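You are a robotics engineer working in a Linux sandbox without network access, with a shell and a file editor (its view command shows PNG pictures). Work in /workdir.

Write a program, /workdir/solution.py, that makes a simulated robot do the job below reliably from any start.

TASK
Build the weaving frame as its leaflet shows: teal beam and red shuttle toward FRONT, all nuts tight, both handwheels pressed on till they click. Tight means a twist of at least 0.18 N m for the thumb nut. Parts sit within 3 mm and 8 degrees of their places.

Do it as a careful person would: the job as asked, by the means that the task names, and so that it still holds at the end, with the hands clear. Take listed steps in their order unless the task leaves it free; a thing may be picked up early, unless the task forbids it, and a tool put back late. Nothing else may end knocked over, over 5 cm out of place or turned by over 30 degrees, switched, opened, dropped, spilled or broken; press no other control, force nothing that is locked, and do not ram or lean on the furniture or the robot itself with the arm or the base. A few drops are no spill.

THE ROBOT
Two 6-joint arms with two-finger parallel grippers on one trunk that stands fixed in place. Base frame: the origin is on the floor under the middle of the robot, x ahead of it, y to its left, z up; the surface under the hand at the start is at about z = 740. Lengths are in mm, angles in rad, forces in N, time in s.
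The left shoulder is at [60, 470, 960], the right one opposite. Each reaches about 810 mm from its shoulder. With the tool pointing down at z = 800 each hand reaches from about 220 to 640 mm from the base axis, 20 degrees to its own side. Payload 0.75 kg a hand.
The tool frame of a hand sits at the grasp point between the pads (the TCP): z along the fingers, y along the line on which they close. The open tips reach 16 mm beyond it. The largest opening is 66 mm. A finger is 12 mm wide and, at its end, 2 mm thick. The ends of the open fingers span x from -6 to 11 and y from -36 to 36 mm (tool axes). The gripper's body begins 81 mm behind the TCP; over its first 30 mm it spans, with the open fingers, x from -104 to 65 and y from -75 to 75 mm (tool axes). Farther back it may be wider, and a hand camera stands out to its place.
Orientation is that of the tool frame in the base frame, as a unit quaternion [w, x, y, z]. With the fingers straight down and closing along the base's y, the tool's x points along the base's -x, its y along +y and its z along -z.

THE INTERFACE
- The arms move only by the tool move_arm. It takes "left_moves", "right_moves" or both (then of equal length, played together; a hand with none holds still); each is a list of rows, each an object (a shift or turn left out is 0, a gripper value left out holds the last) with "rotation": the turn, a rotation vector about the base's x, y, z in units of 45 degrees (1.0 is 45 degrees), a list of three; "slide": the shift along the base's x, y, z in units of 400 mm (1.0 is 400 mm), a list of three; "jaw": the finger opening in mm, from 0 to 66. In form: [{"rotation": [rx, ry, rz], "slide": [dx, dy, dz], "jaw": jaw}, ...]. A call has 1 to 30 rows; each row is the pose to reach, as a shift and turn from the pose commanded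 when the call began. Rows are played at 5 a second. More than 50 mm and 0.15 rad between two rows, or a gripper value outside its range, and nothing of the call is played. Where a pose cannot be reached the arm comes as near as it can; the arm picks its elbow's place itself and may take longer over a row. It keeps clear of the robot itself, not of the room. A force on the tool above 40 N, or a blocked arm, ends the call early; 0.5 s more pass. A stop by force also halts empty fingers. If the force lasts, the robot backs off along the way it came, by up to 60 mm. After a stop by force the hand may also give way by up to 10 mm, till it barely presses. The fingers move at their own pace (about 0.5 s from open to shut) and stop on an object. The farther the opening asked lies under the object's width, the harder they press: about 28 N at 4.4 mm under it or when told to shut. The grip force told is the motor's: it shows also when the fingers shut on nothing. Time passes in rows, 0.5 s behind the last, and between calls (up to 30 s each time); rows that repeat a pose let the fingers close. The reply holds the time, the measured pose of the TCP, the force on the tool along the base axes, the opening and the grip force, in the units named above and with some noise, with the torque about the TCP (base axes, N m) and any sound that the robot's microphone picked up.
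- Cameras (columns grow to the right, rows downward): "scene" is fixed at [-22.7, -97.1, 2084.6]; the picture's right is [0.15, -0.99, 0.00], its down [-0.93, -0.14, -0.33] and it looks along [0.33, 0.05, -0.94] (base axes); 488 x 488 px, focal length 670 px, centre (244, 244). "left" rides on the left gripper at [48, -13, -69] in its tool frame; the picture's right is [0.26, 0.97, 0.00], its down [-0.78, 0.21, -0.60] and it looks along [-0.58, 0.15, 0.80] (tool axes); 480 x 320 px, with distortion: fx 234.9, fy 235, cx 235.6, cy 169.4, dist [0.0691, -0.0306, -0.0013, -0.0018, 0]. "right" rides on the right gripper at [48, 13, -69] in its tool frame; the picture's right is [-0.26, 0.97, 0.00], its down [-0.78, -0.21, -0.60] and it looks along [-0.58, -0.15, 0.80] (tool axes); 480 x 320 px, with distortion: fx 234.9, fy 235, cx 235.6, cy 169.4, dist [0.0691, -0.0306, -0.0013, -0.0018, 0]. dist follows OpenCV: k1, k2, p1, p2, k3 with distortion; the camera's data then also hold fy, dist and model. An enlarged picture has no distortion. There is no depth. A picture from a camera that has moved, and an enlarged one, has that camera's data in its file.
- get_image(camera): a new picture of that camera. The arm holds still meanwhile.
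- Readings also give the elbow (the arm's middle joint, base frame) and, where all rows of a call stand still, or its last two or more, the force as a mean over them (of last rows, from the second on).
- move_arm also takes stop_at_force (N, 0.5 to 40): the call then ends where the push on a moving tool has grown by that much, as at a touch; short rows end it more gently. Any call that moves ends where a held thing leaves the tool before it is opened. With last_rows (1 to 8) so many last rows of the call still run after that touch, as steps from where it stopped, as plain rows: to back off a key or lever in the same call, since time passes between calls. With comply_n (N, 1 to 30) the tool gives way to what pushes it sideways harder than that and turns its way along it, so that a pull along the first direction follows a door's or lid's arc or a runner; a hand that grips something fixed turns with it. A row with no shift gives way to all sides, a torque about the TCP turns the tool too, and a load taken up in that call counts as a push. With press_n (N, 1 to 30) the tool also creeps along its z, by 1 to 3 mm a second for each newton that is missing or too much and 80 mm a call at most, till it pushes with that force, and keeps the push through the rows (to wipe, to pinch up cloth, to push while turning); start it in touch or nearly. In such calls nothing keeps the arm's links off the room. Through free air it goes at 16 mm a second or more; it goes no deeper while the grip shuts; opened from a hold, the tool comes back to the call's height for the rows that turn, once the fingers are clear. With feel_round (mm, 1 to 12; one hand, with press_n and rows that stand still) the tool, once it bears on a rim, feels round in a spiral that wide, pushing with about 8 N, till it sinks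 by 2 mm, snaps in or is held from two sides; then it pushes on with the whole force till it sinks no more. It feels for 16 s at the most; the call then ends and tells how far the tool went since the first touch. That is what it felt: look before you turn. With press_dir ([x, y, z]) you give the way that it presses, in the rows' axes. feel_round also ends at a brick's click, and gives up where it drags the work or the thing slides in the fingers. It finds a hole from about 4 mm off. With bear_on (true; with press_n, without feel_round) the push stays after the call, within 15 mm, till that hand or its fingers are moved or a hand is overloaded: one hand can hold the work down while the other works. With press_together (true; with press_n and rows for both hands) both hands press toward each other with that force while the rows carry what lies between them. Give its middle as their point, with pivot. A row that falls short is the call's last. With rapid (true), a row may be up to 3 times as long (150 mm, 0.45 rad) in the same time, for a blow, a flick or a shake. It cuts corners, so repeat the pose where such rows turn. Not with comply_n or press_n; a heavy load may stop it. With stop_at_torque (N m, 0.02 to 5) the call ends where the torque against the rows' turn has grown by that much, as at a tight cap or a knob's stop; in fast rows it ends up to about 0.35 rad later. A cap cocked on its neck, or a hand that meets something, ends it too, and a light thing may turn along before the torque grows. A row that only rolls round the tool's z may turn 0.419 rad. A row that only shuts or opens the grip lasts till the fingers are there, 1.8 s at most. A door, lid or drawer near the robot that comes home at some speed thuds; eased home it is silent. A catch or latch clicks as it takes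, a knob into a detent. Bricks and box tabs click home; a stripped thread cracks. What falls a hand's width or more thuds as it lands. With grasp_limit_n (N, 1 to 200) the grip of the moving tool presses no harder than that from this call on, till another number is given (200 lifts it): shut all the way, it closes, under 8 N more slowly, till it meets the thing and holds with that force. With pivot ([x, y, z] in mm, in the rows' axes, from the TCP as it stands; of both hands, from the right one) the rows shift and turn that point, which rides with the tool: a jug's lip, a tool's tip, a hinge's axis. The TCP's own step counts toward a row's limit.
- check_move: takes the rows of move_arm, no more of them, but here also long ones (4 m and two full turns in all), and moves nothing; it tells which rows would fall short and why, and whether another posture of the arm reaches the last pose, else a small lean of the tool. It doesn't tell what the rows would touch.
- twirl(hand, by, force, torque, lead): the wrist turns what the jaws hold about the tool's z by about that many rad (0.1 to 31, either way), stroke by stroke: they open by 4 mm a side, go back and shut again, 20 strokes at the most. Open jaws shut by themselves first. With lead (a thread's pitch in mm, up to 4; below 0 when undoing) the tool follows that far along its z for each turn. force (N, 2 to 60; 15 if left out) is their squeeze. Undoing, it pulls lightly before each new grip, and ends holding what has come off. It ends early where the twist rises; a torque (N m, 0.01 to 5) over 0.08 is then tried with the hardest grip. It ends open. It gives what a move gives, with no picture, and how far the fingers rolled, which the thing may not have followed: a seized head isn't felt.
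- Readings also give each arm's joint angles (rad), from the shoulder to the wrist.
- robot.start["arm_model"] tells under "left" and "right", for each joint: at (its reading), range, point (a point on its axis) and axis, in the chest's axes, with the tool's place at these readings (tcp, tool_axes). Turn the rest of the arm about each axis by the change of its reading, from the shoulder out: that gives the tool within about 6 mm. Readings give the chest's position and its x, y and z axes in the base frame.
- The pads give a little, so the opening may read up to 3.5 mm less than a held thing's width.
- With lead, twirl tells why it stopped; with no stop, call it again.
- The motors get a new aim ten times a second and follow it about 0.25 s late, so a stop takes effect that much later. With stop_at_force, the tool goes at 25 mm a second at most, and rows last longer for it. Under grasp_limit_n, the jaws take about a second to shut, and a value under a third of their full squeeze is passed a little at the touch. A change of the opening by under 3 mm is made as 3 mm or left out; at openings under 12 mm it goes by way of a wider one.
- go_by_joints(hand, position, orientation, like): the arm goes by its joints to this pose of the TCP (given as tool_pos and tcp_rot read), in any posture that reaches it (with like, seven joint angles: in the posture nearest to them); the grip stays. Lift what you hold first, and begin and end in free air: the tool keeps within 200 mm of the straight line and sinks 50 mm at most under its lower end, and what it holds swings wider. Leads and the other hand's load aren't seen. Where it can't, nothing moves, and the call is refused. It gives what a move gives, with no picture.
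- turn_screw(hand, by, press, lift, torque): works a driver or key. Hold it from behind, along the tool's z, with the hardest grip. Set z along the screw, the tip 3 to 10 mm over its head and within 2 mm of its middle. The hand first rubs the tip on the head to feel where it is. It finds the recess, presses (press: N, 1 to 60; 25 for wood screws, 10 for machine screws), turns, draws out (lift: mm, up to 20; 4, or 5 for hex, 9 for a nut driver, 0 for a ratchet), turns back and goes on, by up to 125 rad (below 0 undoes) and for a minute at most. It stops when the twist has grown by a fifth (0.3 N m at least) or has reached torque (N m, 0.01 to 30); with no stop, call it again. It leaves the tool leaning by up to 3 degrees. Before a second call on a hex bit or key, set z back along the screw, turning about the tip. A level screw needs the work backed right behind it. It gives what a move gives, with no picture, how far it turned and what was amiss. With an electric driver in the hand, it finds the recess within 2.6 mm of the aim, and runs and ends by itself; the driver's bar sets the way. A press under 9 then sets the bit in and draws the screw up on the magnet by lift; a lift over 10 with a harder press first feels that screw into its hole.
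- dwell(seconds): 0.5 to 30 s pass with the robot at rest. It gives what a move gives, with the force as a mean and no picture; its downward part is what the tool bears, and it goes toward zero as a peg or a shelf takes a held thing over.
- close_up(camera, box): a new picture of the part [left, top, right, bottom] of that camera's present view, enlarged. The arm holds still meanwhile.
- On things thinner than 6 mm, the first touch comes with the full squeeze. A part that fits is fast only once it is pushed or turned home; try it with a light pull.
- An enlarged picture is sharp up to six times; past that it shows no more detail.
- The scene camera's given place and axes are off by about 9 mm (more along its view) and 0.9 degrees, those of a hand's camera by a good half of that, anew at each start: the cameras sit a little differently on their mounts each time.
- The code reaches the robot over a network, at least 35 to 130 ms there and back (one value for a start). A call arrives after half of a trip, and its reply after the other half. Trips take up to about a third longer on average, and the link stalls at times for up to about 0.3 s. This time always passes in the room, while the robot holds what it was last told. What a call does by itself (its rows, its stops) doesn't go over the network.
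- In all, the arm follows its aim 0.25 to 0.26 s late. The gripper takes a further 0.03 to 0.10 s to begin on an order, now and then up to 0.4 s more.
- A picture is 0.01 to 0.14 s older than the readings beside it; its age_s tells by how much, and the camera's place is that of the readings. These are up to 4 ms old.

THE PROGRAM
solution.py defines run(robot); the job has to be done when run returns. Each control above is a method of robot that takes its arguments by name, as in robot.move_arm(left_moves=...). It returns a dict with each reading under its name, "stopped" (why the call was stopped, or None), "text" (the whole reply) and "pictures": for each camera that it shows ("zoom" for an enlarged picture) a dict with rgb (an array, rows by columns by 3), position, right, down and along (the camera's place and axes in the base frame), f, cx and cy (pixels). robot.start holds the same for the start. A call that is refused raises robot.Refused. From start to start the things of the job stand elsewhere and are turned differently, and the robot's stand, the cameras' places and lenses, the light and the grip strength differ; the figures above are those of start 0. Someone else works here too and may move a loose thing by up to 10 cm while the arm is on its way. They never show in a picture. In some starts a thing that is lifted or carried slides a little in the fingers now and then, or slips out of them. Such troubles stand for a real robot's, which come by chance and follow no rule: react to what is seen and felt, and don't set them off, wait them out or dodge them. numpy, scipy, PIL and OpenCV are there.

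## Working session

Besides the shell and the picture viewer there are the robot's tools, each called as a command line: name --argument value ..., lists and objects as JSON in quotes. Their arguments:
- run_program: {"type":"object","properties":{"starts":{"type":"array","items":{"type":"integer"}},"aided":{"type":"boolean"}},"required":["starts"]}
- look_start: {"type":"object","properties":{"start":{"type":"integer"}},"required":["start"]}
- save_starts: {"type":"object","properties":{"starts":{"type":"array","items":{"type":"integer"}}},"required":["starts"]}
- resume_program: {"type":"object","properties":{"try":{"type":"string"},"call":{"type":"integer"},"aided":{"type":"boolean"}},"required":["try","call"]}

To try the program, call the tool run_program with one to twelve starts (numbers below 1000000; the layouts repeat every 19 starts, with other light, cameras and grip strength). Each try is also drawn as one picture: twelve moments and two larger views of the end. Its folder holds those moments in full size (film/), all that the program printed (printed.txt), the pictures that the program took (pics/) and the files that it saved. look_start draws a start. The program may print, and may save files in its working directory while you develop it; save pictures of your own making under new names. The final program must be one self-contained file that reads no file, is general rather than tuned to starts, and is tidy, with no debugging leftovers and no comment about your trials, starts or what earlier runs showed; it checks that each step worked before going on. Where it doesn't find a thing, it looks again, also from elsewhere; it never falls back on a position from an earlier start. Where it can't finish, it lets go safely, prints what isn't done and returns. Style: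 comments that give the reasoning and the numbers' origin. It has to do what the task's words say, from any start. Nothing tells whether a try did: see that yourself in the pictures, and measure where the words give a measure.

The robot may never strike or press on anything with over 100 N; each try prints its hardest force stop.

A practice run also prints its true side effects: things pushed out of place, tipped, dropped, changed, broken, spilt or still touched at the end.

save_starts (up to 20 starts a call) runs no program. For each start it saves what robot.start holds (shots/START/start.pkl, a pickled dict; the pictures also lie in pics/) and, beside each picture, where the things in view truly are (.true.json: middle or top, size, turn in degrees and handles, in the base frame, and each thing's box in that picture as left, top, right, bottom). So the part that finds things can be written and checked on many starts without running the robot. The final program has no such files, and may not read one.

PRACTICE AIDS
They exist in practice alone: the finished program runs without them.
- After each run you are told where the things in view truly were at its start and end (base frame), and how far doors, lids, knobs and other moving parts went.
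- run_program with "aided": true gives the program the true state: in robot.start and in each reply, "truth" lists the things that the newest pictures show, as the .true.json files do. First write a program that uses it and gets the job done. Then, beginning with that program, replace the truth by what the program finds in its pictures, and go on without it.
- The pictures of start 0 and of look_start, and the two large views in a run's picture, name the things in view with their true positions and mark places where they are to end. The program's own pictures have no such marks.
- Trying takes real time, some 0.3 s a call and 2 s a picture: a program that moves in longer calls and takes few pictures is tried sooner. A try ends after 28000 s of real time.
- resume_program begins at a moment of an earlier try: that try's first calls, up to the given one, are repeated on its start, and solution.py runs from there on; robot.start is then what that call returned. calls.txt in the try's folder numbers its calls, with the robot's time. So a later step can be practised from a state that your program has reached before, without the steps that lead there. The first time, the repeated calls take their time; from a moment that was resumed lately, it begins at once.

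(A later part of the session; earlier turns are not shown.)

```bash
cd /workdir; cat src/h_arm.py src/i_bench.py
```

```text
# ======================================================================================
# Moving an arm. Paths are lists of joint readings, one for each row of move_arm.
# ======================================================================================

# Limits with room for slack and zero errors; they also keep elbow and wrist from going
# straight, where the controller loses its way.
SAFE_LOW = np.array([-1.5, -1.5, 0.45, -2.0, 0.35, -2.98])
SAFE_HIGH = np.array([2.2, 1.19, 2.9, 2.0, 2.1, 2.98])
# The controller keeps the hand 29 mm off the edge (x, z) of the arms' plate, by check_move.
PLATE_EDGE, PLATE_MARGIN = np.array([152.0, 831.0]), 31.0
HAND_CORNERS = np.r_[BODY.corners, list(itertools.product((-2, 8), both(35), [FINGER_TIP]))]
WIDEST = 66.0
WHOLE_PICTURE = [0, 0, 480, 320]
# In some postures an arm is a millimetre or two off its calibration.
POSTURE_DOUBT = np.diag([0.8 ** 2] * 3 + [0.002 ** 2] * 3)


def slack(q):
    """A joint sags under the arm's weight and sticks till its aim is well ahead. The lead
    (aim less reading) at the middle of that band and the band's half width, as measured
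    by reversing each joint in many postures."""
    return (np.array([0, -12 - 13 * q[1], -9.5, 8 * q[3], 0, 0]) / 1000,
            np.array([4.3, 9.5 + 6.5 * q[1], 8.5, 3, 2.4, 6]) / 1000)


class Trouble(Exception):
    """A step did not come out as it should. A thing or a place may be named that is in doubt."""

    def __init__(self, message, suspect=None, place=None):
        super().__init__(message)
        self.suspect, self.place = suspect, place


class Arm:
    def __init__(self, robot, name, stand):
        self.robot, self.name = robot, name
        self.side = 1 if name == "left" else -1
        self.model = Calibration(self.side, stand, nominal_mount(self.side))
        self.other = self.load = self.tint = None
        self.heard = []
        self.bias = pose()  # what the last picture added to the calibration, for moves near by
        self.read(robot.start)
        self.assume(0)

    def read(self, reply):
        # The robot lists a dummy third joint. Its angles come in steps of 1.5 mrad; the
        # tool's place comes in steps of 0.1 mm, and refines them.
        q = np.delete(np.array(reply[self.name + "_joint angles"], float), 2)
        rotation = Rotation.from_quat(np.roll(reply[self.name + "_tcp_rot"], -1)).as_matrix()
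        T = links(self.side, q)[3]
        slopes = gap(T, links(self.side, q + 1e-5 * np.eye(6))[3]) / 1e-5
        weighted = slopes / np.repeat([0.05, 0.0006], 3) ** 2
        self.q = q + np.linalg.solve(weighted @ slopes.T + np.eye(6) / 0.0005 ** 2,
                                     weighted @ gap(T, pose(reply[self.name + "_tool_pos"], rotation)))
        self.opening = reply[self.name + "_width"]
        self.force, self.torque = (self.model.stand()[:3, :3] @ reply[self.name + key]
                                   for key in ("_ft_force", "_wrist_torque"))

    def assume(self, edge):
        """The robot does not tell its aim; it follows from where each joint is in its band."""
        middle, half = slack(self.q)
        self.aim = self.q + middle + edge * half

    @property
    def told(self):  #DEV
        return links(self.side, self.q)[3]  #DEV

    @property
    def tool(self):
        return self.bias @ self.model.tool(self.q)

    @property
    def shoulder(self):
        return carry(self.model.stand(), SHOULDER * (1, self.side, 1))

    def spare(self, q):
        """How far these readings stay inside the arm's limits, in rad. Toward the plate that
        carries the arms, 150 mm count as one."""
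        _, elbow, wrist, tool = links(self.side, q)
        forearm = carry(self.model.stand(), np.linspace(elbow[..., :3, 3], wrist[..., :3, 3], 6))
        fouls = ((forearm[..., 0] > CUPBOARD[0] - 20) & (forearm[..., 1] < CUPBOARD[1] + 20)).any(0)
        hand = HAND_CORNERS @ tool[..., [0, 2], :3].swapaxes(-1, -2) + tool[..., None, [0, 2], 3]
        off_plate = np.linalg.norm((hand - PLATE_EDGE).clip(0), axis=-1).min(-1) - PLATE_MARGIN
        return np.minimum(np.minimum(q - SAFE_LOW, SAFE_HIGH - q).min(-1), off_plate / 150) - 9 * fouls

    def reaches(self, poses):
        return self.spare(self.model.joints(poses))

    def outline(self):
        """Points on the hand and its load, in the tool frame."""
        parts = [BODY_SKIN, finger_points(self.opening)]
        if self.load is not None:
            parts.append(carry(self.load.T, SKINS[self.load.name]))
        return np.concatenate(parts)

    def off_other(self, poses, points):
        """How near these points of the tool frame come to the other hand, at each pose."""
        T = inverse(self.other.tool) @ poses
        moved = points[::3] @ T[:, :3, :3].swapaxes(1, 2) + T[:, None, :3, 3]
        beyond = [np.maximum(solid.corners.min(0) - moved, moved - solid.corners.max(0)).clip(0)
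                  for solid in BODY.solids + fingers_shape(self.other.opening).solids]
        return np.linalg.norm(beyond, axis=-1).min((0, 2))

    def off_other_arm(self, q):
        """How near the middle lines of the two forearms and wrists come, at these readings."""
        def spine(arm, q):
            _, elbow, wrist, tool = (T[..., :3, 3] for T in links(arm.side, q))
            return np.r_[np.linspace(elbow, wrist, 5), np.linspace(wrist, tool, 5)[1:3]]

        return np.linalg.norm(spine(self, q)[:, :, None] - spine(self.other, self.other.q), axis=3).min((0, 2))

    def riders(self, tool):
        riders = [(Thing("fingers", fingers_shape(self.opening)), tool)]
        return riders + ([] if self.load is None else [(self.load, tool @ self.load.T)])

    def rows(self, aims, jaw=None):
        steps = gap(links(self.side, self.aim)[3], links(self.side, np.array(aims))[3])
        self.aim = aims[-1]
        grip = {} if jaw is None else {"jaw": float(np.clip(jaw, 0, WIDEST))}
        return [{"slide": list(step[:3] / 400), "rotation": list(step[3:] / (np.pi / 4)), **grip}
                for step in steps]

    def listen(self, reply):
        for line in reply["text"].splitlines():
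            if line.startswith("heard"):
                self.heard += re.findall("snap|click|pop", line)
        return reply

    def note(self, reply):
        """Takes in a reply's readings for both arms."""
        for arm in (self, self.other):
            arm.read(reply)
        if reply["stopped"] or "out of reach" in reply["text"]:
            self.assume(0)
        return self.listen(reply)

    def send(self, rows, **options):
        try:
            return self.note(self.robot.move_arm(**{self.name + "_moves": rows}, **options))
        except self.robot.Refused as refusal:
            self.assume(0)
            raise Trouble(f"a move was refused: {refusal}") from None

    def play(self, aims, jaw=None, **options):
        """Runs through these aims, in as many calls as it takes, unless a call is stopped."""
        for first in range(0, len(aims), 30):
            reply = self.send(self.rows(aims[first:first + 30], jaw), **options)
            if reply["stopped"]:
                break
        return reply

    def aims(self, path):
        """Aims for a path: each joint is led to the edge of its band, the way it is going.
        Also returns the edges at the end."""
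        middle, half = slack(self.q)
        edge, last, aims = np.clip((self.aim - self.q - middle) / half, -1, 1), self.q, []
        for q in path:
            edge, last = np.clip(edge + (q - last) / 0.003, -1, 1), q
            middle, half = slack(q)
            aims.append(q + middle + edge * half)
        return aims, edge

    def follow(self, path, jaw=None, **options):
        """Runs a path through free air."""
        aims, edge = self.aims(path)
        # An arm that has been pushed away may stand more than a row's length off its aim.
        aims[:1] = np.linspace(self.aim, aims[0], 2 + int(np.abs(aims[0] - self.aim).max() / 0.07))[1:]
        reply = self.play(aims, jaw, **options)
        if not reply["stopped"]:
            self.assume(edge)
        log('   follow', self.name, len(path), gap(self.tool, self.bias @ self.model.tool(path[-1])) * [1, 1, 1, 1e3, 1e3, 1e3], self.force)  #DEV
        return reply

    def paced(self, knots, pace):
        """A path through joint knots, eased at both ends. pace: mm a row at the most; a turn
        of 0.1 rad counts as 36 mm, which keeps rows within 50 mm and 0.15 rad."""
        knots = np.array([self.q] + list(knots))
        fine = np.concatenate([np.linspace(a, b, 2 + int(np.abs(b - a).max() / 0.03))[1:]
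                               for a, b in zip(knots, knots[1:])])
        fine = np.r_[[self.q], fine]
        tools = links(self.side, fine)[3]
        steps = gap(tools[:-1], tools[1:])
        lengths = np.maximum(np.linalg.norm(steps[:, :3], axis=1),
                             360 * np.linalg.norm(steps[:, 3:], axis=1)) + 1e-9
        way = np.r_[0, np.cumsum(lengths)]
        count = int(np.ceil(way[-1] / pace)) + 2 * (way[-1] > 12)
        speeds = np.minimum(np.minimum(np.arange(count) + 1, count - np.arange(count)) / 2.5, 1)
        marks = np.cumsum(speeds) / speeds.sum() * way[-1]
        return np.stack([np.interp(marks, way, column) for column in fine.T], 1)

    def straight(self, *poses):
        """Joint knots along straight lines through these tool poses."""
        knots = []
        for start, end in zip((self.tool,) + poses, poses):
            step = gap(start, end)
            shares = np.linspace(0, 1, 2 + int(max(size_of(step)) / 8))[1:]
            knots += [nudge(start, step * share) for share in shares]
        return self.model.joints(inverse(self.bias) @ np.array(knots))

    def line(self, *poses, pace=20.0, **options):
        return self.follow(self.paced(self.straight(*poses), pace), **options)

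    def jog(self, change, rows=1, **options):
        """Adds to the aim of each joint."""
        return self.play(np.linspace(self.aim, self.aim + change, rows + 1)[1:], **options)

    @property
    def rolled(self):
        """The hand's turn about its own axis, clockwise as seen from behind."""
        return -self.side * self.q[5]

    def roll(self, by, **options):
        return self.jog(-self.side * by * np.eye(6)[5], int(abs(by) / 0.4) + 1, **options)

    def ease(self):
        """Takes the aim back to where the arm is, so that it stops pushing."""
        return self.jog(self.q + slack(self.q)[0] - self.aim, 3)

    def press(self, way, force, turns=np.zeros((12, 3)), **options):
        """Creeps in a direction till the hand pushes with that force, turning as it does."""
        axes = self.model.stand()[:3, :3]
        rows = [{"rotation": list(vector)} for vector in turns @ axes / (np.pi / 4)]
        reply = self.send(rows, press_n=force, press_dir=list(way @ axes), **options)
        self.assume(0)
        return reply

    def relax(self):
        """After a press the aim lies an unknown way beyond the hand: it is drawn back, by 1 mm
        for each newton at a time, till the hand bears no more than friction accounts for."""
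        for _ in range(12):
            if np.linalg.norm(self.force) < 6:
                break
            self.jog(self.model.joints(pose(self.force.clip(-20, 20)) @ self.model.tool(self.q)) - self.q)
        self.assume(0)

    def home_in(self, T, within=2.5, tries=4):
        """Corrects the pose till the readings put the tool that near. Returns the miss."""
        for _ in range(tries):
            far, turned = size_of(gap(self.tool, T))
            if far < within and turned < within / 2:
                break
            self.line(T)
        return size_of(gap(self.tool, T))[0]

    def steer(self, T, point, rise=False):
        """One fine step that brings a point of the tool frame, and the tool's turn about the
        upright, to where they are at pose T. Waist and elbow stick within 3 to 4 mm, so they
        are left alone: the shoulder sets the height, and the light wrist does the rest."""
        free, at = [1, 3, 4, 5], pose(point)
        tools = self.bias @ self.model.tool(self.q + 1e-5 * np.eye(6)[free]) @ at
        slopes = gap(self.tool @ at, tools)[:, [0, 1, 2, 5]] / 1e-5
        miss = gap(self.tool @ at, T @ at)[[0, 1, 2, 5]]
        log('   steer', gap(self.tool @ at, T @ at) * [1, 1, 1, 1e3, 1e3, 1e3], 1e3 * (self.aim - self.q), self.force)  #DEV
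        miss[2] = miss[2] if rise else min(miss[2], 0)
        miss *= (0.7, 0.7, 0.8, 0.7)  # the wrist creeps on, so a full step would overshoot
        change = np.zeros(6)
        change[free] = np.linalg.solve(slopes.T, miss)
        # To reverse, the shoulder's aim has to cross its whole band first.
        middle, half = slack(self.q)
        lead, way = (self.aim - self.q - middle)[1], -np.sign(miss[2])
        if lead * way < 0:
            change[1] += 0.8 * way * half[1] - lead
        return self.jog(change)

    def grip(self, opening, **options):
        return self.play([self.aim], jaw=opening, **options)

    def shoot(self, box=WHOLE_PICTURE):
        """An enlarged picture has no distortion, so even the whole view is taken as one."""
        return self.listen(self.robot.close_up(camera=self.name, box=list(box)))["pictures"]["zoom"]

    def look(self, picture=None):
        """A view from where the hand is, placed by the mat's grid where it shows. Every
        such view also improves the arm's calibration."""
        picture = self.shoot() if picture is None else picture
        # The camera's given pose is finer than the joint readings, which are rounded.
        self.q = joints_for(self.side, camera_pose(picture) @ inverse(nominal_mount(self.side)))
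        view = View(picture, self.model.camera(self.q), self.tint)
        self.tint, expected = view.tint, view.T
        spread = self.model.camera_doubt(self.q)
        doubt = None
        if np.trace(spread[3:, 3:]) < 0.012 ** 2:
            doubt = trace_grid(view, 25 * spread)
        if doubt is None and np.trace(spread[3:, 3:]) > 0.006 ** 2:
            view.T = guess_from_grid(view)
            doubt = trace_grid(view, np.diag([10.0 ** 2] * 3 + [0.05 ** 2] * 3))
            if doubt is not None and not self.model.poses:
                count_squares(view)
        miss = gap(expected, view.T)
        view.placed = doubt is not None and miss @ np.linalg.solve(spread + doubt, miss) < 120
        if view.placed:
            self.model.learn(self.q, view.T, doubt)
            expected = self.model.camera(self.q)
            share = POSTURE_DOUBT @ np.linalg.inv(POSTURE_DOUBT + doubt)
            self.bias = nudge(expected, share @ gap(expected, view.T)) @ inverse(expected)
        view.T = self.bias @ self.model.camera(self.q)
        view.riders = self.riders(self.tool) + self.other.riders(self.other.tool)
        view.riders.append((Thing("body", BODY), self.other.tool))
        log('look', self.name, view.placed, np.round(miss * [1, 1, 1, 1e3, 1e3, 1e3], 1), doubt is not None and round(float(miss @ np.linalg.solve(spread + doubt, miss))), view=view)  #DEV
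        return view

# ======================================================================================
# The bench: what is known of the room, getting about in it, and looking at things.
# ======================================================================================

DOWN = spin(EY, np.pi)  # the tool pointing down, its camera on the robot's side
REST = np.array([0.7, -0.62, 2.2, 0.0, 1.56, 0.7])  # folded beside the mat, hand high
MAT_OVER_FLOOR = 749.0  # the table's 740 and the mat's 9; the calibration refines it


class Bench:
    def __init__(self, robot):
        self.robot = robot
        mat = find_mat(robot.start["pictures"]["scene"], MAT_OVER_FLOOR)
        self.arms = [Arm(robot, name, inverse(mat)) for name in ("left", "right")]
        self.arms[0].other, self.arms[1].other = self.arms[::-1]
        self.fixtures = [Thing(name, SHAPES[name], pose()) for name in ("mat", "table")]
        self.parts = [Thing(name, SHAPES[name]) for name, kind in KINDS.items()
                      for _ in range(kind[0])]
        self.base, self.surveyed = self.parts[0], False

    @property
    def things(self):
        return self.fixtures + [part for part in self.parts if part.T is not None]

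    def heights(self, without=(), more=()):
        placed = [(t.shape, t.T) for t in self.things
                  if t.holder is None and t not in without and t.name != "table"]
        if any(part.T is None for part in self.parts):  # then keep over the tallest of them
            placed.append((Shape([box(both(260), both(430), (0, 95), "wood")]), pose()))
        return Heights(self.arms[0].model.stand(), placed + list(more))

    def route(self, arm, goal):
        """Joint knots to the goal that keep clear, by way of raised poses if need be."""
        points, heights = arm.outline(), self.heights()

        def raised(q, lift):
            T = arm.model.tool(q)
            inward = unit((arm.model.stand() @ links(arm.side, q)[0] - T)[:3, 3] * (1, 1, 0))
            poses = np.array([pose(EZ * lift + inward * pull) @ T for pull in (0, 20, 50, 90)])
            able = np.flatnonzero(arm.reaches(poses) > 0)
            return [arm.model.joints(poses[able[0]])] if lift and len(able) else []

        lifts = sorted(itertools.product((0, 25, 50, 90, 140), repeat=2), key=sum)
        for margin, (first, last) in itertools.product((12.0, 6.0), lifts):
            knots = [arm.q] + raised(arm.q, first) + raised(goal, last) + [goal]
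            path = np.concatenate([np.linspace(a, b, 2 + int(np.abs(b - a).max() / 0.015))
                                   for a, b in zip(knots, knots[1:])])
            poses, spare = arm.model.tool(path), arm.spare(path)
            # The ends may be tighter than the way between them, and straight up is always out.
            starting, ending = (np.linalg.norm(gap(poses, T)[:, :3], axis=1) < 2 * margin
                                for T in (poses[0], poses[-1]))
            if (spare.min() >= min(spare[0] - 0.01, 0)
                    and heights.clear(poses[~starting & ~ending], points, margin).all()
                    and heights.clear(poses[ending | starting & (first == 0)], points, 0.8).all()):
                hands, arms = arm.off_other(poses, points), arm.off_other_arm(path) - 80
                if all(room.min() >= min(room[0] - 3, 2 * margin) for room in (hands, arms)):
                    return knots[1:]
        raise Trouble(f"no free way for the {arm.name} arm")

    def travel(self, arm, goal, jaw=None, alone=True):
        """Takes an arm to these joint readings through free air. Unless both are to work
        together, the other one first goes to its rest."""
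        if alone:
            try:
                self.rest(arm.other)
            except Trouble:  # this one may be in its way
                self.rest(arm)
                self.rest(arm.other)
        knots = self.route(arm, goal)
        arm.bias = pose()
        reply = arm.follow(arm.paced(knots, 36 if arm.load is None else 26), jaw)
        if reply["stopped"] or np.abs(arm.q - goal).max() > 0.08:
            log('travel', arm.q - goal)  #DEV
            raise Trouble(f"the {arm.name} arm was held up on its way")

    def rest(self, arm):
        if np.abs(arm.q - REST).max() > 0.1:
            self.travel(arm, REST, alone=False)

    def outlooks(self, arm, target, distance):
        """The joint readings and tool poses that show a point ahead of the fingers, with the
        heading and the two leans of each, and how steeply it looks down."""
        mount = arm.model.mount()
        spot = carry(mount, unit(np.array([0, -0.36, 1])) * distance)  # clear of the fingers
        out = unit((target - arm.shoulder) * (1, 1, 0))
        choices = np.array(list(itertools.product(
            range(-180, 180, 15), range(-30, 61, 10), range(-30, 31, 15)))) * DEG
        tilts = Rotation.from_rotvec(choices[:, 1:2] * np.cross(out, EZ) + choices[:, 2:] * out)
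        poses = hinge(2, choices[:, 0]) @ DOWN
        poses[:, :3, :3] = tilts.as_matrix() @ poses[:, :3, :3]
        poses[:, :3, 3] = target - poses[:, :3, :3] @ spot
        steepness = -unit(target - (poses @ mount)[:, :3, 3])[:, 2]
        good = (arm.reaches(poses) > 0.02) & (steepness > 0.45)
        return arm.model.joints(poses)[good], poses[good], choices[good], steepness[good]

    def viewpoints(self, arm, target, distance, heading=None, lean=(0, 0)):
        """Joint readings that show a point, best first."""
        q, poses, choices, steepness = self.outlooks(arm, target, distance)
        cost = np.linalg.norm(choices[:, 1:] - np.array(lean) * DEG, axis=1) + 3 * (1 - steepness)
        cost += (0.15 * np.abs(q - arm.q).max(1) if heading is None
                 else 0.7 * np.abs(wrap(choices[:, 0] - heading * DEG)))
        good = np.argsort(cost)[:120]
        return q[good[self.heights().clear(poses[good], arm.outline(), 12.0)]]

    def view_of(self, arm, target, distance, heading=None, lean=(0, 0)):
        """Goes and looks at a point. Returns None if this arm cannot get it in view."""
        for farther in (1.0, 1.25, 1.6):
            goals = self.viewpoints(arm, np.array(target, float), distance * farther, heading, lean)
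            if len(goals):
                self.travel(arm, goals[0], WIDEST if arm.load is None else None)
                return arm.look()
        return None

    def calibrate(self, arm):
        """Finds the camera's seat and the arm's errors. Returns views of its half of the mat."""
        side = arm.side
        # The first view takes in a corner of the mat, which tells the bold squares apart.
        self.travel(arm, self.viewpoints(arm, np.array([-120, side * 290.0, 0]), 290, 0)[0])
        shots = []
        for opening in (22.0, 42.0, WIDEST):
            arm.grip(opening)
            shots.append((arm.shoot(), arm.opening))
        arm.model.first_mount, agrees = find_mount(side, shots)
        log('mount', arm.name, gap(nominal_mount(side), arm.model.first_mount) * [1, 1, 1, 1e3, 1e3, 1e3], agrees)  #DEV
        if not arm.look(shots[-1][0]).placed:
            for distance, heading in ((220, 0), (200, 30), (240, -30), (170, 0)):
                view = self.view_of(arm, (-125, side * 305, 0), distance, side * heading)
                if view is not None and view.placed:
                    break
            else:
                raise Trouble(f"the {arm.name} hand's camera does not make out the mat's grid")
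        # Headings and leans differ, so that each joint's error shows.
        views = [self.view_of(arm, (x, side * y, 0), 250, side * heading, (ahead, side * aside))
                 for x, y, heading, ahead, aside in (
                     (-110, 200, 0, 0, 0), (-70, 320, 60, -10, 15), (70, 320, 15, 0, -15),
                     (90, 200, -30, 10, 0), (0, 200, -75, 20, 15), (-120, 50, -30, 10, -15),
                     (60, 30, 0, 20, 0))]
        return [view for view in views if view is not None]

    def unfold(self):
        """From wherever they start, both arms go outward, level or rising, to their rests."""
        paths = [arm.paced(arm.straight(arm.model.tool(REST)), 36) for arm in self.arms]
        count = max(len(path) for path in paths)
        rows = {arm.name + "_moves": arm.rows(arm.aims(np.r_[path, [REST] * count][:count])[0], WIDEST)
                for arm, path in zip(self.arms, paths)}
        self.arms[0].note(self.robot.move_arm(**rows))

    def nearest_arms(self, point):
        """The arms, the nearer one first; but one with a load comes last."""
        return sorted(self.arms, key=lambda arm: (arm.load is not None, np.linalg.norm(arm.shoulder - point)))

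    def look_at(self, point, distance, heading=None):
        for arm in self.nearest_arms(point):
            view = self.view_of(arm, point, distance, heading)
            if view is not None:
                return view
        return None

    def haunts(self, name):
        """The poses at which a part is looked for first."""
        return [pose(place) for place in HOLDERS.get(name, ())]

    def find_all(self, parts, views, near=None):
        """Finds the parts whose places are unknown. While some stay missing, it goes and
        looks where the views show least, first round the place where they last were."""
        spots = np.array(list(itertools.product(range(-180, 181, 30), range(-360, 421, 30), [0.0])))
        wanted = np.ones(len(spots))
        if near is not None:
            wanted += 8 * (np.linalg.norm((spots - near)[:, :2], axis=1) < 130)
        close = np.linalg.norm(spots[:, None] - spots, axis=2) < 75
        views, counted = list(views), 0
        for round_ in range(16):
            for name in KINDS:
                missing = [part for part in parts if part.name == name and part.T is None]
                if missing and views:
                    for part in search(missing, self.haunts(name), views, self.things, self.arms[0].model.stand()):
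                        log('found', name, part.merit, part.middle.round(1), part.T[:3, 2], round(yaw_of(part.T) / DEG))  #DEV
            missing = [part.name for part in parts if part.T is None]
            if not missing:
                return
            for view in views[counted:]:
                depth, pixels = view.depth(spots), view.project(spots)
                met = cast(view.stage(self.things), view.T[:3, 3], view.rays(pixels))[0]
                wanted[view.holds(pixels, 15) & (met > depth - 25) & (depth < 380)] *= 0.3
            counted = len(views)
            spot = np.argmax(close @ wanted)
            wanted[close[spot]] *= 0.5
            view = self.look_at(spots[spot], 230, (0, 50, -50)[round_ % 3])
            views += [view] * (view is not None)
        raise Trouble("not to be found: " + ", ".join(missing))

    def survey(self):
        self.find_all(self.parts, [view for arm in self.arms for view in self.calibrate(arm)])
        self.surveyed = True
```

```bash
cd /workdir; cat src/j_grasps.py src/k_handling.py | cut -c1-170 | head -c 29000
```

```text
# ======================================================================================
# The ways to hold each part, and which of them an arm can use at a given place.
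# ======================================================================================

PINCH = np.array([3.4, 0.0, 13.0])  # between the fingertips, 3 mm short of their ends
HOVER = 45.0  # so far off a grasp, the fingers are clear of the part
ALL_ROUND = range(-165, 181, 15)
ASLANT = (-55, -45, -30, -15, 0, 15, 30, 45, 55)
# How far each finger opens beyond the part, the margin that it then keeps from other things,
# and the cost of that. Costs count in about a half of what it takes to move a part once.
PLAYS = [(9.0, 3.5, 0.0), (6.0, 2.0, 0.3), (4.0, 2.0, 0.6), (3.0, 0.8, 1.2)]


def grasps_at(point, closing, width, leans, deeper=0.0, cost=0.0):
    """Tool poses that pinch a part at a point, leaning about the closing line by so many
    degrees, with the camera on either side. Round parts are taken deeper in the fingers."""
    for lean, flip in itertools.product(leans, (1, -1)):
        pointing = turn(closing * lean * DEG) @ (EY if closing[2] else -EZ)
        axes = np.c_[np.cross(flip * closing, pointing), flip * closing, pointing]
        yield pose(point - axes @ (PINCH - EZ * deeper), axes), width, cost


class Grasps:
    def __init__(self, name, axis, folds, *families):
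        """The part looks the same after each of so many turns about the axis: its twins."""
        self.twins = np.array([spin(axis, 2 * np.pi * k / folds) for k in range(folds)])
        # The gripper's body must keep off the part itself, too.
        kept = [grasp for grasp in itertools.chain(*families) if all(
            (carry(grasp[0], BODY_SKIN) @ s.normals.T - s.offsets).max(1).min() > 6
            for s in SHAPES[name].solids)]
        self.poses, self.widths, self.costs = (np.array(column) for column in zip(*kept))

    def nearest(self, tool, number):
        """The number and twin of the grasp that comes nearest to a tool pose in the part's
        frame. The present number stands unless another is clearly nearer."""
        pinches = (self.twins @ self.poses[:, None] @ pose(PINCH)).reshape(-1, 4, 4)
        off = np.linalg.norm(gap(pinches, tool @ pose(PINCH)) * (1, 1, 1, 60, 60, 60), axis=1)
        off = off.reshape(len(self.poses), -1)
        off[number] -= 4
        number, twin = np.unravel_index(off.argmin(), off.shape)
        return number, self.twins[twin]


def beam_grasps(name):
    return Grasps(name, EY, 36, *[grasps_at((0, y, 0), EX, 29, ASLANT[1:-1], 5, abs(y) / 60)
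                                  for y in (-25, 0, 25)])


def slat_grasps(name, z, width):
    return Grasps(name, EZ, 2, *[grasps_at((0, y, z), EX, width, ASLANT, 0, abs(y) / 80)
                                 for y in (-40, -20, 0, 20, 40)])


# For turning, a nut lies along the wrist's last joint, in the middle of the pads: near their
# edge it is squeezed out as the twist grows.
NUT_TWIRL = shift(3, 0, 21.5) @ DOWN
# A side is held by one of the posts between its slots.
POSTS = [(-46.5, 0.5), (-15.5, 0.0), (15.5, 0.0), (46.5, 0.5)]
GRASPS = {
    "side": Grasps("side", EZ, 2, *[grasps_at((x, 0, 33), EY, 20, ASLANT, 0, cost)
                                    for x, cost in POSTS]),
    "teal beam": beam_grasps("teal beam"),
    "cream beam": beam_grasps("cream beam"),
    # Held by its ends, a cap can be rolled upright; from its back, only if it is taken high.
    "cap": Grasps("cap", EZ, 1, grasps_at((14, 0, 6.5), EY, 20, ALL_ROUND),
                  grasps_at((15, 0, 6.5), EX, 56, ALL_ROUND, 0, 0.4),
                  grasps_at((15, 0, 3.5), EX, 56, (-142, -135, -128, 128, 135, 142), 0, 0.4),
                  grasps_at((8, 0, 6), EZ, 12, ALL_ROUND, 0, 0.4)),
    "nut": Grasps("nut", EZ, 12, grasps_at((0, 0, 9), EY, 25.5, ALL_ROUND, 2.5),
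                  [(NUT_TWIRL, 25.5, 0.0)]),
    "wheel": Grasps("wheel", EY, 72, grasps_at((0, -1, -2), EX, 39.8, range(-90, 91, 15))),
    "heddle": slat_grasps("heddle", 70, 8),
    "shed stick": slat_grasps("shed stick", 21, 6),
    "shuttle": slat_grasps("shuttle", 22, 6),
}


def backed_off(tools, distance):
    """Tool poses moved off their grasps, as steeply upward as the fingers' faces allow."""
    closing, moved = tools[..., :3, 1], tools.copy()
    moved[..., :3, 3] += distance * unit(EZ - closing * closing[..., 2:])
    return moved


def strain(arm, tools):
    """The cost of these tool poses for the arm, regardless of what stands about. It grows
    with the tool's lean, the camera's, and toward the limits of the joints."""
    q = arm.model.joints(np.array([tools, backed_off(tools, HOVER)]))
    # A nearly stretched arm steers poorly; keeping the elbow bent costs only 8 mm of reach.
    spare = np.minimum(np.minimum(arm.spare(q[0]), arm.spare(q[1])), q[..., 2].min(0) - 0.6)
    steep = -tools[:, 2, 2]
    sight = -tools[:, 2, :3] @ unit(PINCH - arm.model.mount()[:3, 3])
    cost = 1.5 * (1 - steep) + 1.2 * (1 - sight) + 1.2 * np.clip(1 - spare / 0.25, 0, 1) ** 2
    return np.where(spare > 0.01, cost, np.inf)


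def squeeze(tools, width, heights):
    """The cost of fitting the hand in at these poses, and the opening to come in with."""
    cost, opening = np.full(len(tools), np.inf), np.zeros(len(tools))
    left = np.flatnonzero(heights.clear(tools, BODY_SKIN, 6.0))
    for play, margin, price in PLAYS:
        wide = min(width + 2 * play, WIDEST)
        fits = heights.clear(tools[left], finger_points(wide), margin)
        cost[left[fits]], opening[left[fits]] = price, wide
        left = left[~fits]
    return cost, opening


def bearable(arm, tools, heights):
    """The plan's margins are there to take up what a load lies off its intended grasp.
    Whether these true tool poses stay within them."""
    return (arm.reaches(tools) > -0.03) & heights.clear(tools, BODY_SKIN, 0.8)


def holds(arm, name, stances, heights, wanted=True):
    """The cost of holding a part at each stance, by each grasp, as each of its twins.
    Without an arm, only the hand is considered."""
    grasps = GRASPS[name]
    tools = np.array(stances)[:, None, None] @ (grasps.twins @ grasps.poses[:, None])
    # The tool leans by 57 degrees at the most, and its closing line by 33.
    able = (tools[..., 2, 2] < -0.55) & (np.abs(tools[..., 2, 1]) < 0.55)
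    able &= np.asarray(wanted)[..., None]
    cost = np.where(able, grasps.costs[:, None], np.inf)
    if arm is not None and able.any():
        cost[able] += strain(arm, tools[able])
    for width in set(grasps.widths):
        some = np.isfinite(cost) & (grasps.widths == width)[:, None]
        cost[some] += squeeze(tools[some], width, heights)[0]
    return cost


# ======================================================================================
# The leaflet's steps, and planning how a part gets to its seat.
# ======================================================================================

AXLE_Z = BOARD + SLOTS[2][2] + 6  # a beam's stubs, 12 mm thick, lie on the floors of their slots
SIDE_TOP = BOARD + SIDE_HEIGHT
WHEEL_Y = -89.0
CORNERS = list(itertools.product(both(STUD_X), both(STUD_Y)))
STEPS = [
    [("side", shift(0, y, BOARD)) for y in both(STUD_Y)],
    [("teal beam", shift(-BEAM_X, 0, AXLE_Z)), ("cream beam", shift(BEAM_X, 0, AXLE_Z))],
    [("cap", flat(x, y, SIDE_TOP, np.pi * (x > 0))) for x, y in CORNERS],
    [("nut", shift(x, y, SIDE_TOP + CAP_HEIGHT)) for x, y in CORNERS],
    [("wheel", shift(x, WHEEL_Y, AXLE_Z)) for x in both(BEAM_X)],
    [("heddle", shift(z=BOARD + SLOTS[0][2]))],
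    [("shuttle", shift(-STICK_X, 0, BOARD + SLOTS[1][2])),
     ("shed stick", shift(STICK_X, 0, BOARD + SLOTS[1][2]))],
]
# The heddle leaves a finger little room, so the sticks are let go this far above their seats.
# A nut slips on its stud's tip by some 2.5 mm before the thread takes.
LET_GO = {"shuttle": 7.0, "shed stick": 7.0, "nut": 6.5}
# How a part can be set down on the mat for a while, and at what cost.
PARKING = {
    "side": [(UPRIGHT, 0)],
    "cap": [(UPRIGHT, 0), (ON_SIDE, 0.3), (ON_OTHER_SIDE, 0.3), (UPSIDE_DOWN, 0.3)],
    "nut": [(UPRIGHT, 0), (ON_SIDE, 2)],
    "wheel": [(ON_SIDE, 0.5), (ON_OTHER_SIDE, 0.5)],
}
MOVE_COST = 2.0


class Seat:
    def __init__(self, step, name, T):
        self.step, self.name, self.T = step, name, T
        self.part, self.tried = None, False
        self.done = False  # a nut has to be tight as well

    @property
    def last_held(self):
        """The part's pose when the hand lets go, in the base's frame."""
        return shift(z=LET_GO.get(self.name, 0)) @ self.T

    @property
    def grasps(self):
        """Which grasps will do: a nut is turned about the tool's own axis, and a wheel is
        pushed from behind."""
        poses = GRASPS[self.name].poses
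        if self.name == "nut":
            return np.arange(len(poses)) == len(poses) - 1
        return (poses[:, 1, 2] > 0.2) | (self.name != "wheel")


class Move:
    """One arm takes a part by a grasp and sets it down at a goal: a seat or a parking place."""

    def __init__(self, cost, arm, part, number, twin, goal, seat):
        self.cost, self.arm, self.part, self.goal, self.seat = cost, arm, part, goal, seat
        grasps, self.number = GRASPS[part.name], number
        self.grasp, self.width = grasps.poses[number], grasps.widths[number]
        self.twin = grasps.twins[twin]


def parking_places(name, heights, base, rng, count):
    """Random free places on the mat and on the base's board, and what it costs to use each."""
    if name not in PARKING:  # beams and slats can only go back to their holders
        return [pose(HOLDERS[name][0])], np.array([4.0])
    places, costs = [], []
    for (rest, cost), (ground, half, share) in itertools.product(PARKING[name], (
            (pose(), MAT_HALF, 1.0), (base @ shift(z=BOARD), np.array([45, 45]), 0.3))):
        rest = rest @ pose(-SHAPES[name].middle)
        rest[2, 3] -= carry(rest, SHAPES[name].corners)[:, 2].min()
        poses = hinge(2, rng.uniform(-np.pi, np.pi, 12 * count))
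        poses[:, :2, 3] = rng.uniform(-1, 1, (len(poses), 2)) * half
        poses = ground @ poses @ rest
        spots = SKINS[name] @ poses[:, :3, :3].swapaxes(1, 2) + poses[:, None, :3, 3]
        free = heights.under(spots, 12.0) < ground[2, 3] + 7.5
        free &= (np.abs(spots[..., :2]) < MAT_HALF - 8).all(2)
        chosen = poses[free.all(1)][:int(share * count / (1 + 2 * cost))]
        places += list(chosen)
        costs += [cost] * len(chosen)
    return places, np.array(costs, float)


def plan_move(bench, part, seats, places=(), prices=()):
    """The first move on the cheapest way of a part to one of the seats, by way of these
    parking places if that helps. With no seats, the way ends at a parking place."""
    heights, name = bench.heights([part]), part.name
    stances = [bench.base.T @ seat.last_held for seat in seats] + list(places)
    numbers = np.arange(len(GRASPS[name].poses))
    taking, setting = [], []  # by arm, grasp and twin; by arm, stance and grasp
    for arm in bench.arms:
        cost = holds(arm, name, [part.world], heights, arm.load is None and part.holder is None)[0]
        if part.holder is arm:
            cost[part.grasp] = 0
        taking.append(cost + [[bench.grudges[part, arm, number]] for number in numbers])
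        # A relay may go on by any grasp; otherwise only those count that can be had now.
        wanted = np.array([seat.grasps for seat in seats] + [numbers >= 0] * len(places))
        if not (len(seats) and len(places)):
            wanted &= np.isfinite(cost).any(1)
        cost = holds(arm, name, stances, heights, wanted)
        if part.holder is arm:
            tools = (np.array(stances)[:, None] @ GRASPS[name].twins @ inverse(part.T)).reshape(-1, 4, 4)
            cost[:, part.grasp][~bearable(arm, tools, heights).reshape(len(stances), -1)] = np.inf
        setting.append(cost.min(2))
    taking, setting = np.array(taking), np.array(setting)
    for k, seat in enumerate(seats):
        setting[:, k] += [[bench.hindrance(arm, seat)] for arm in bench.arms]
    prices = np.r_[np.zeros(len(seats)), prices]
    to_go = np.where(np.arange(len(stances)) < (len(seats) or len(stances)), 0, np.inf)
    for _ in range(4):
        onward = (setting + (to_go + prices)[:, None]).min(1) + MOVE_COST
        to_go = np.minimum(to_go, (setting + onward[:, None]).min((0, 2)))
    arriving = setting + (to_go + prices)[:, None] + MOVE_COST
    total = taking + arriving.min(1)[..., None]
    a, number, twin = np.unravel_index(total.argmin(), total.shape)
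    k = arriving[a, :, number].argmin()
    return Move(total.min(), bench.arms[a], part, number, twin, stances[k],
                seats[k] if k < len(seats) else None)

# ======================================================================================
# Taking parts, setting them down and putting them in.
# ======================================================================================

SURE = 0.75  # the agreement from which a fit needs no second thoughts
FRAME_SEEN = 0.6  # from afar; a frame that is off along its long edges reaches 0.5
BEARING = 7.0  # N upward; in free air the reading stays within 4 N
# The heights over its seat at which a part can catch on the frame: on the studs' tips, on
# the sides' tops with its shoulders, and on the rims of its slots.
CATCHES = {"side": (66,), "teal beam": (27, 20), "cream beam": (27, 20), "cap": (21, 6),
           "nut": (9,), "heddle": (34, 27), "shuttle": (20, 12), "shed stick": (20, 12)}
SLATS = ("heddle", "shuttle", "shed stick")


def apart(shape, A, B, weights=1):
    """How far any corner of a shape's box moves from one pose to the other."""
    corners = list(itertools.product(*zip(shape.low, shape.high)))
    return np.linalg.norm((carry(A, corners) - carry(B, corners)) * weights, axis=1).max()


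def doubt_at_rest(part, mm=2.0):
    """The longer a lying part is, the less it can be tilted from how it was last seen."""
    half, axes = (part.shape.high - part.shape.low) / 2, part.T[:3, :3]
    tilts = mm * np.minimum(1.5 * DEG, 0.6 / np.hypot(np.roll(half, 1), np.roll(half, 2)))
    spread = doubt_of(mm, mm / 2, 0, mm)
    spread[3:, 3:] += axes * tilts ** 2 @ axes.T
    return spread


def twin_like(name, T, like):
    """Of the poses that are the same as T for that part, the one nearest to another."""
    twins = GRASPS[name].twins if name in GRASPS else [pose()]
    if len(twins) > 2:  # round
        axis = unit(turn_of(twins[1]))
        return T @ spin(axis, turn_of(inverse(T) @ like) @ axis)
    return min(T @ twins, key=lambda twin: size_of(gap(twin, like))[1])


class Handling(Bench):
    def __init__(self, robot):
        super().__init__(robot)
        self.seats = [Seat(step, *seat) for step, seats in enumerate(STEPS) for seat in seats]
        self.rng = np.random.default_rng(0)
        self.grudges = collections.Counter()  # added costs of the grasps that have failed

    @property
    def frame(self):
        return [self.base] + [seat.part for seat in self.seats if seat.part is not None]

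    @property
    def loose(self):
        return [part for part in self.parts[1:] if part.seat is None]

    @property
    def aboard(self):
        """The loose parts that lie on the base, and go where it goes."""
        return [part for part in self.loose if part.holder is None and part.T is not None
                and (np.abs(carry(inverse(self.base.T), part.middle)[:2]) < (115, 86)).all()]

    def put_frame(self, T):
        motion = T @ inverse(self.base.T)
        for part in self.frame + self.aboard:
            part.T = motion @ part.T

    def haunts(self, name):
        """A part that is lost may have stayed at a seat to which it was brought."""
        return super().haunts(name) + [self.base.T @ shift(y=-6 * (name == "wheel")) @ seat.last_held
                                       for seat in self.seats
                                       if seat.name == name and seat.tried and seat.part is None]

    def at_seat(self, part, seat):
        """Whether a part sits in a seat; a nut may be anywhere on its stud, a wheel on its stub."""
        off = (inverse(self.base.T @ seat.T) @ part.world)[:3, 3]
        play = {"nut": EZ * np.clip(off[2], 0, 9), "wheel": EY * np.clip(off[1], -13, 0)}
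        place = self.base.T @ pose(play.get(part.name, 0 * EZ)) @ seat.T
        return apart(part.shape, part.world, twin_like(part.name, place, part.world)) < 4

    def put_in(self, part, seat):
        part.seat, seat.part, seat.done = seat, part, part.name != "nut"
        if seat.done:
            part.T = twin_like(part.name, self.base.T @ seat.T, part.T)

    def unseat(self, part):
        if part.seat is not None:
            part.seat.part, part.seat.done, part.seat = None, False, None

    def measure(self, group, views, spread, tries=12, enough=ENOUGH):
        """Fits a group of things in the views; if they show poorly, then also from poses
        round about. Returns whether they showed."""
        start = [thing.world for thing in group]
        best = (-np.inf, 0, start)
        for k in range(tries + 1):
            wide = spread * (4 if k else 1)
            off = self.rng.multivariate_normal(np.zeros(6), wide) * min(k, 0.5 + k / 8)
            motion = nudge(start[0], off) @ inverse(start[0])
            poses, _, merit = fit(group, views, self.things, wide, (6.0, 3.0, 1.5),
                                  [motion @ T for T in start], start=start[0])
            if len(group) == 1:
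                poses[0] = twin_like(group[0].name, poses[0], start[0])
            # An unlikely pose has to agree with the pictures clearly better than a likely one.
            off = gap(start[0], poses[0])
            score = merit - 0.04 * (k > 0) - min(0.008 * off @ np.linalg.solve(spread, off), 0.12)
            best = max(best, (score, merit, poses), key=lambda entry: entry[0])
            if best[1] > SURE - 0.02 * k:
                break
        log('  measure', group[0].name, len(group), 'tries', k, best[1], gap(start[0], best[2][0]) * [1, 1, 1, 1e3, 1e3, 1e3])  #DEV
        if best[1] > enough:
            for thing, T in zip(group, best[2]):
                thing.T = T if thing.holder is None else inverse(thing.holder.tool) @ T
        return best[1] > enough

    def measure_load(self, arm, views, doubt=1.0, enough=ENOUGH):
        """A held part may slide between the fingers and swing about their closing line; else
        they keep it in their middle and square to their faces."""
        part, axes = arm.load, arm.tool[:3, :3]
        grasp = GRASPS[part.name].poses[part.grasp] @ pose(PINCH)
        part.T = nudge(pose(PINCH), gap(pose(PINCH), part.T @ grasp) * (1, 0, 1, 0, 1, 0)) @ inverse(grasp)
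        lever = part.world[:3, 3] - carry(arm.tool, PINCH)
        slopes = np.block([[axes, np.cross(axes.T, lever).T], [np.zeros((3, 3)), axes]])
        # A nut's tilt hardly shows, and its weight has no lever to swing it.
        swings = [0.5, 0.7, 1.0] if part.name == "nut" else [0.8, 3.0, 0.6] if part.name in SLATS else [1.5, 3.0, 1.0]
        spread = slopes @ np.diag(np.r_[1.5, 0.5, 1.5, np.array(swings) * DEG] ** 2) @ slopes.T
        if not self.measure([part], views, spread * doubt ** 2, int(12 * doubt ** 2), enough):
            raise Trouble(f"the {part.name} does not show in the hand", part)
        part.grasp, twin = GRASPS[part.name].nearest(inverse(part.T), part.grasp)
        part.T = part.T @ twin

    def measure_frame(self, view):
        """From close by, many of the frame's edges are wood on wood and do not show."""
        return self.measure(self.frame, [view], doubt_of(0.7, 0.15, 0.04, 0.3), 0, enough=0.4)

    def find_frame(self, *arms):
        """Steps back for a view of the whole frame, and searches for it if it has moved."""
        last, views = self.base.T, []
        riders = [(part, inverse(last) @ part.T) for part in self.frame[1:]]
        rest = [thing for thing in self.things if thing not in self.frame + self.aboard]
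        for distance, heading in ((240, None), (300, 45), (300, -45), (380, 0)):
            for arm in arms or self.nearest_arms(self.base.middle):
                view = self.view_of(arm, self.base.middle, distance, heading)
                if view is not None:
                    views.append(view)
                    break
            else:
                continue
            best = try_at(self.base, last, views, rest, 1, riders)
            if best[0] < FRAME_SEEN:
                places = [shift(x, y) @ last for x, y in itertools.product((-26, 0, 26), repeat=2)]
                places += [T for T in likely_places("base", views, rest, self.heights(self.parts), 2)
                           if T[:3, 0] @ last[:3, 0] > 0]
                for rough in (1.8, 1):
                    tries = sorted((try_at(self.base, T, views, rest, rough, riders) for T in places),
                                   key=lambda pair: -pair[0])
                    best, places = tries[0], [T for _, T in tries[:3]]
            log('  frame', best[0], gap(last, best[1]) * [1, 1, 1, 1e3, 1e3, 1e3])  #DEV
            if best[0] > (FRAME_SEEN if len(views) < 3 else ENOUGH):
                self.put_frame(flat(*best[1][:2, 3], 0, yaw_of(best[1])))
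                self.measure_frame(view)
                return
        raise Trouble("the frame is not to be found", self.base)

    def check_mat(self, view):
        """Someone else may have put a part where the mat is taken to be bare."""
        taken = cv2.dilate(np.uint8(covered(view, view.stage(self.things))), np.ones((15, 15))) > 0
        odd = covered(view, [(Thing("mat's top", MAT_TOP), pose())]) & ~taken & ~view.blue
        spots = on_level(view, np.argwhere(cv2.erode(np.uint8(odd), np.ones((7, 7))))[:, ::-1], 0.0)
        area = (view.depth(spots) ** 2).sum() / view.f ** 2
        log('  odd', area)  #DEV
        if area > 200:  # mm², two fifths of a nut
            raise Trouble("something unknown lies on the mat", place=np.median(spots, 0))

    def reach_for(self, arm, thing, grasp):
        """Brings the open fingers down round a thing that was just measured."""
        goal = thing.T @ grasp
        arm.line(backed_off(goal, 25), backed_off(goal, 9), pace=14)
        for off in (5, 1, 0, 0):
            if off or size_of(gap(arm.tool, goal) * (1, 1, 1, 0, 0, 0))[0] > 1.2:
                arm.steer(backed_off(goal, off), PINCH)
        miss = (inverse(goal) @ arm.tool @ pose(PINCH))[:3, 3] - PINCH
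        log('  reached', miss)  #DEV
        if np.linalg.norm(miss) > 3.5:
            raise Trouble(f"the fingers did not get round the {thing.name}", thing)

    def take(self, move):
        arm, part = move.arm, move.part
        part.T = planned = part.T @ move.twin
        opening = squeeze((part.T @ move.grasp)[None], move.width, self.heights([part]))[1][0]
        self.travel(arm, arm.model.joints(backed_off(part.T @ move.grasp, HOVER)), opening)
        view = arm.look()
        if not self.measure([part], [view], doubt_at_rest(part)):
            raise Trouble(f"the {part.name} is not where it was", part)
        self.check_mat(view)
        if apart(part.shape, planned, part.T) > 6:
            raise Trouble(f"the {part.name} lies otherwise than planned for")
        self.reach_for(arm, part, move.grasp)
        lying = inverse(arm.tool) @ part.T
        arm.grip(0)
        log('  gripped', arm.opening, move.width)  #DEV
        # The tips may come down on the shuttle's yarn, which is 4.5 mm thicker than its wood.
        if not -4.5 < arm.opening - move.width < 3 + 3 * (part.name == "shuttle"):
            raise Trouble(f"the fingers shut to {arm.opening} mm on the {part.name}", part)
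        part.T, part.grasp, part.holder, arm.load = lying, move.number, arm, part
        if not (part.name == "wheel" and move.seat is not None and self.at_seat(part, move.seat)):
            arm.line(shift(z=35) @ arm.tool, pace=12)
            self.measure_load(arm, [arm.look()])

    def release(self, arm, opening):
        part = arm.load
        if part is not None:
            part.T, part.holder, arm.load = part.world, None, None
        arm.grip(max(opening, arm.opening + 4.5))

    def let_go(self, arm, opening):
        self.release(arm, opening)
        arm.line(backed_off(arm.tool, 12), backed_off(arm.tool, HOVER), pace=12)

    def best_twin(self, arm, goal):
        """The twin of a goal that suits the load as it lies in the hand, and the opening with
        which to let go there."""
        part, grasps = arm.load, GRASPS[arm.load.name]
        goals, heights = goal @ grasps.twins, self.heights()
        tools = goals @ inverse(part.T)
        for judged in (tools, goals @ grasps.poses[part.grasp]):
            cost, openings = squeeze(judged, grasps.widths[part.grasp], heights)
            cost += strain(arm, judged) + 0.1 * np.abs(arm.model.joints(tools) - arm.q).max(1)
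            cost[~bearable(arm, tools, heights)] = np.inf
            if part.name == "nut":  # the first stroke has to be long enough to start the thread
                cost -= 0.3 * arm.side * arm.model.joints(tools)[:, 5]
            if np.isfinite(cost.min()):
                return goals[cost.argmin()], openings[cost.argmin()]
        raise Trouble(f"as it lies in the hand, the {part.name} cannot be set down as planned")

    def lower(self, arm, goal, point, end, stride=2.5):
        """Steers the load down till a point of it is at that height over its goal, or till it
        bears on something. Returns the height at which it stays."""
        at, target = carry(arm.load.T, point), carry(goal, point)
        off = carry(arm.tool, at) - target
        owed = 0.0  # how far the arm has fallen behind; friction alone accounts for up to 8 mm
        for _ in range(60):
            if off[2] < end + 0.5 or owed > 11 or arm.force[2] > BEARING:
                break
            step = min(stride / max(np.linalg.norm(off[:2]), 1), off[2] - end + 0.7)
            arm.steer(shift(z=off[2] - step) @ goal @ inverse(arm.load.T), at)
            before, off = off, carry(arm.tool, at) - target
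            owed = max(owed + 0.8 * step - (before - off)[2], 0)
        log('  lowered', off[2], 'of', end, 'owed', owed, gap(arm.load.world, goal) * [1, 1, 1, 1e3, 1e3, 1e3], arm.force)  #DEV
        return off[2]

    def park(self, move):
        arm, part = move.arm, move.part
        goal, opening = self.best_twin(arm, move.goal)
        self.travel(arm, arm.model.joints(shift(z=30) @ goal @ inverse(part.T)))
        view = arm.look()
        self.measure_load(arm, [view])
        self.check_mat(view)
        goal = twin_like(part.name, goal, part.world)
        arm.line(shift(z=4) @ goal @ inverse(part.T), pace=12)
        self.lower(arm, goal, part.shape.middle, 0.5)
        self.let_go(arm, opening)
        part.T = lay(part.name, part.T, self.heights([part]))
        if not self.measure([part], [arm.look()], doubt_at_rest(part, 2.5)):
            raise Trouble(f"the {part.name} is not where it was set down", part)

    def watch(self, arm, goal):
        """A hand's camera sees a slat that it holds only edge-on, so the other one comes to
        look at it from the side, where nothing hides its goal. Returns whether it could."""
        other, part = arm.other, arm.load
        target = carry(goal, part.shape.middle * (1, 1, 0)) + 25 * EZ
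        q, poses = (np.concatenate(v) for v in zip(*[self.outlooks(other, target, far)[:2]
                                                     for far in (190, 230, 280)]))
        cameras = (poses @ other.model.mount())[:, :3, 3]
        sight = unit(target - cameras) @ goal[:3, :3]
        cost = (np.linalg.norm(target - cameras, axis=1) / 150 + 0.15 * np.abs(q - other.q).max(1)
                + 4 * np.linalg.norm(np.abs(sight) - (0.62, 0.35, 0.7), axis=1))
        tool = goal @ inverse(part.T)
        stage = [(thing, thing.T) for thing in self.frame] + [(Thing("body", BODY), tool)] + arm.riders(tool)[:1]
        points = carry(goal, SKINS[part.name][::5])
        cells = np.rint(6 * sight) @ (400, 20, 1)
        for cell in np.unique(cells):
            camera = cameras[cells == cell].mean(0)
            met = cast(stage, camera, unit(points - camera))[0]
            cost[cells == cell] += 8 * np.mean(met < np.linalg.norm(points - camera, axis=1) - 4)
        cost[other.off_other_arm(q) < 130] = np.inf
        best = np.argsort(cost)[:min(np.isfinite(cost).sum(), 600)]
        best = best[self.heights().clear(poses[best], other.outline(), 12.0)]
        best = best[other.off_other(poses[best], other.outline()) > 60]
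        log('  watch', len(best), cost[best[:1]], sight[best[:1]])  #DEV
        if len(best):
            self.travel(other, q[best[0]], WIDEST, alone=False)
        return len(best) > 0

    def measure_both(self, arm, watched):
        """Measures the frame and the l
```

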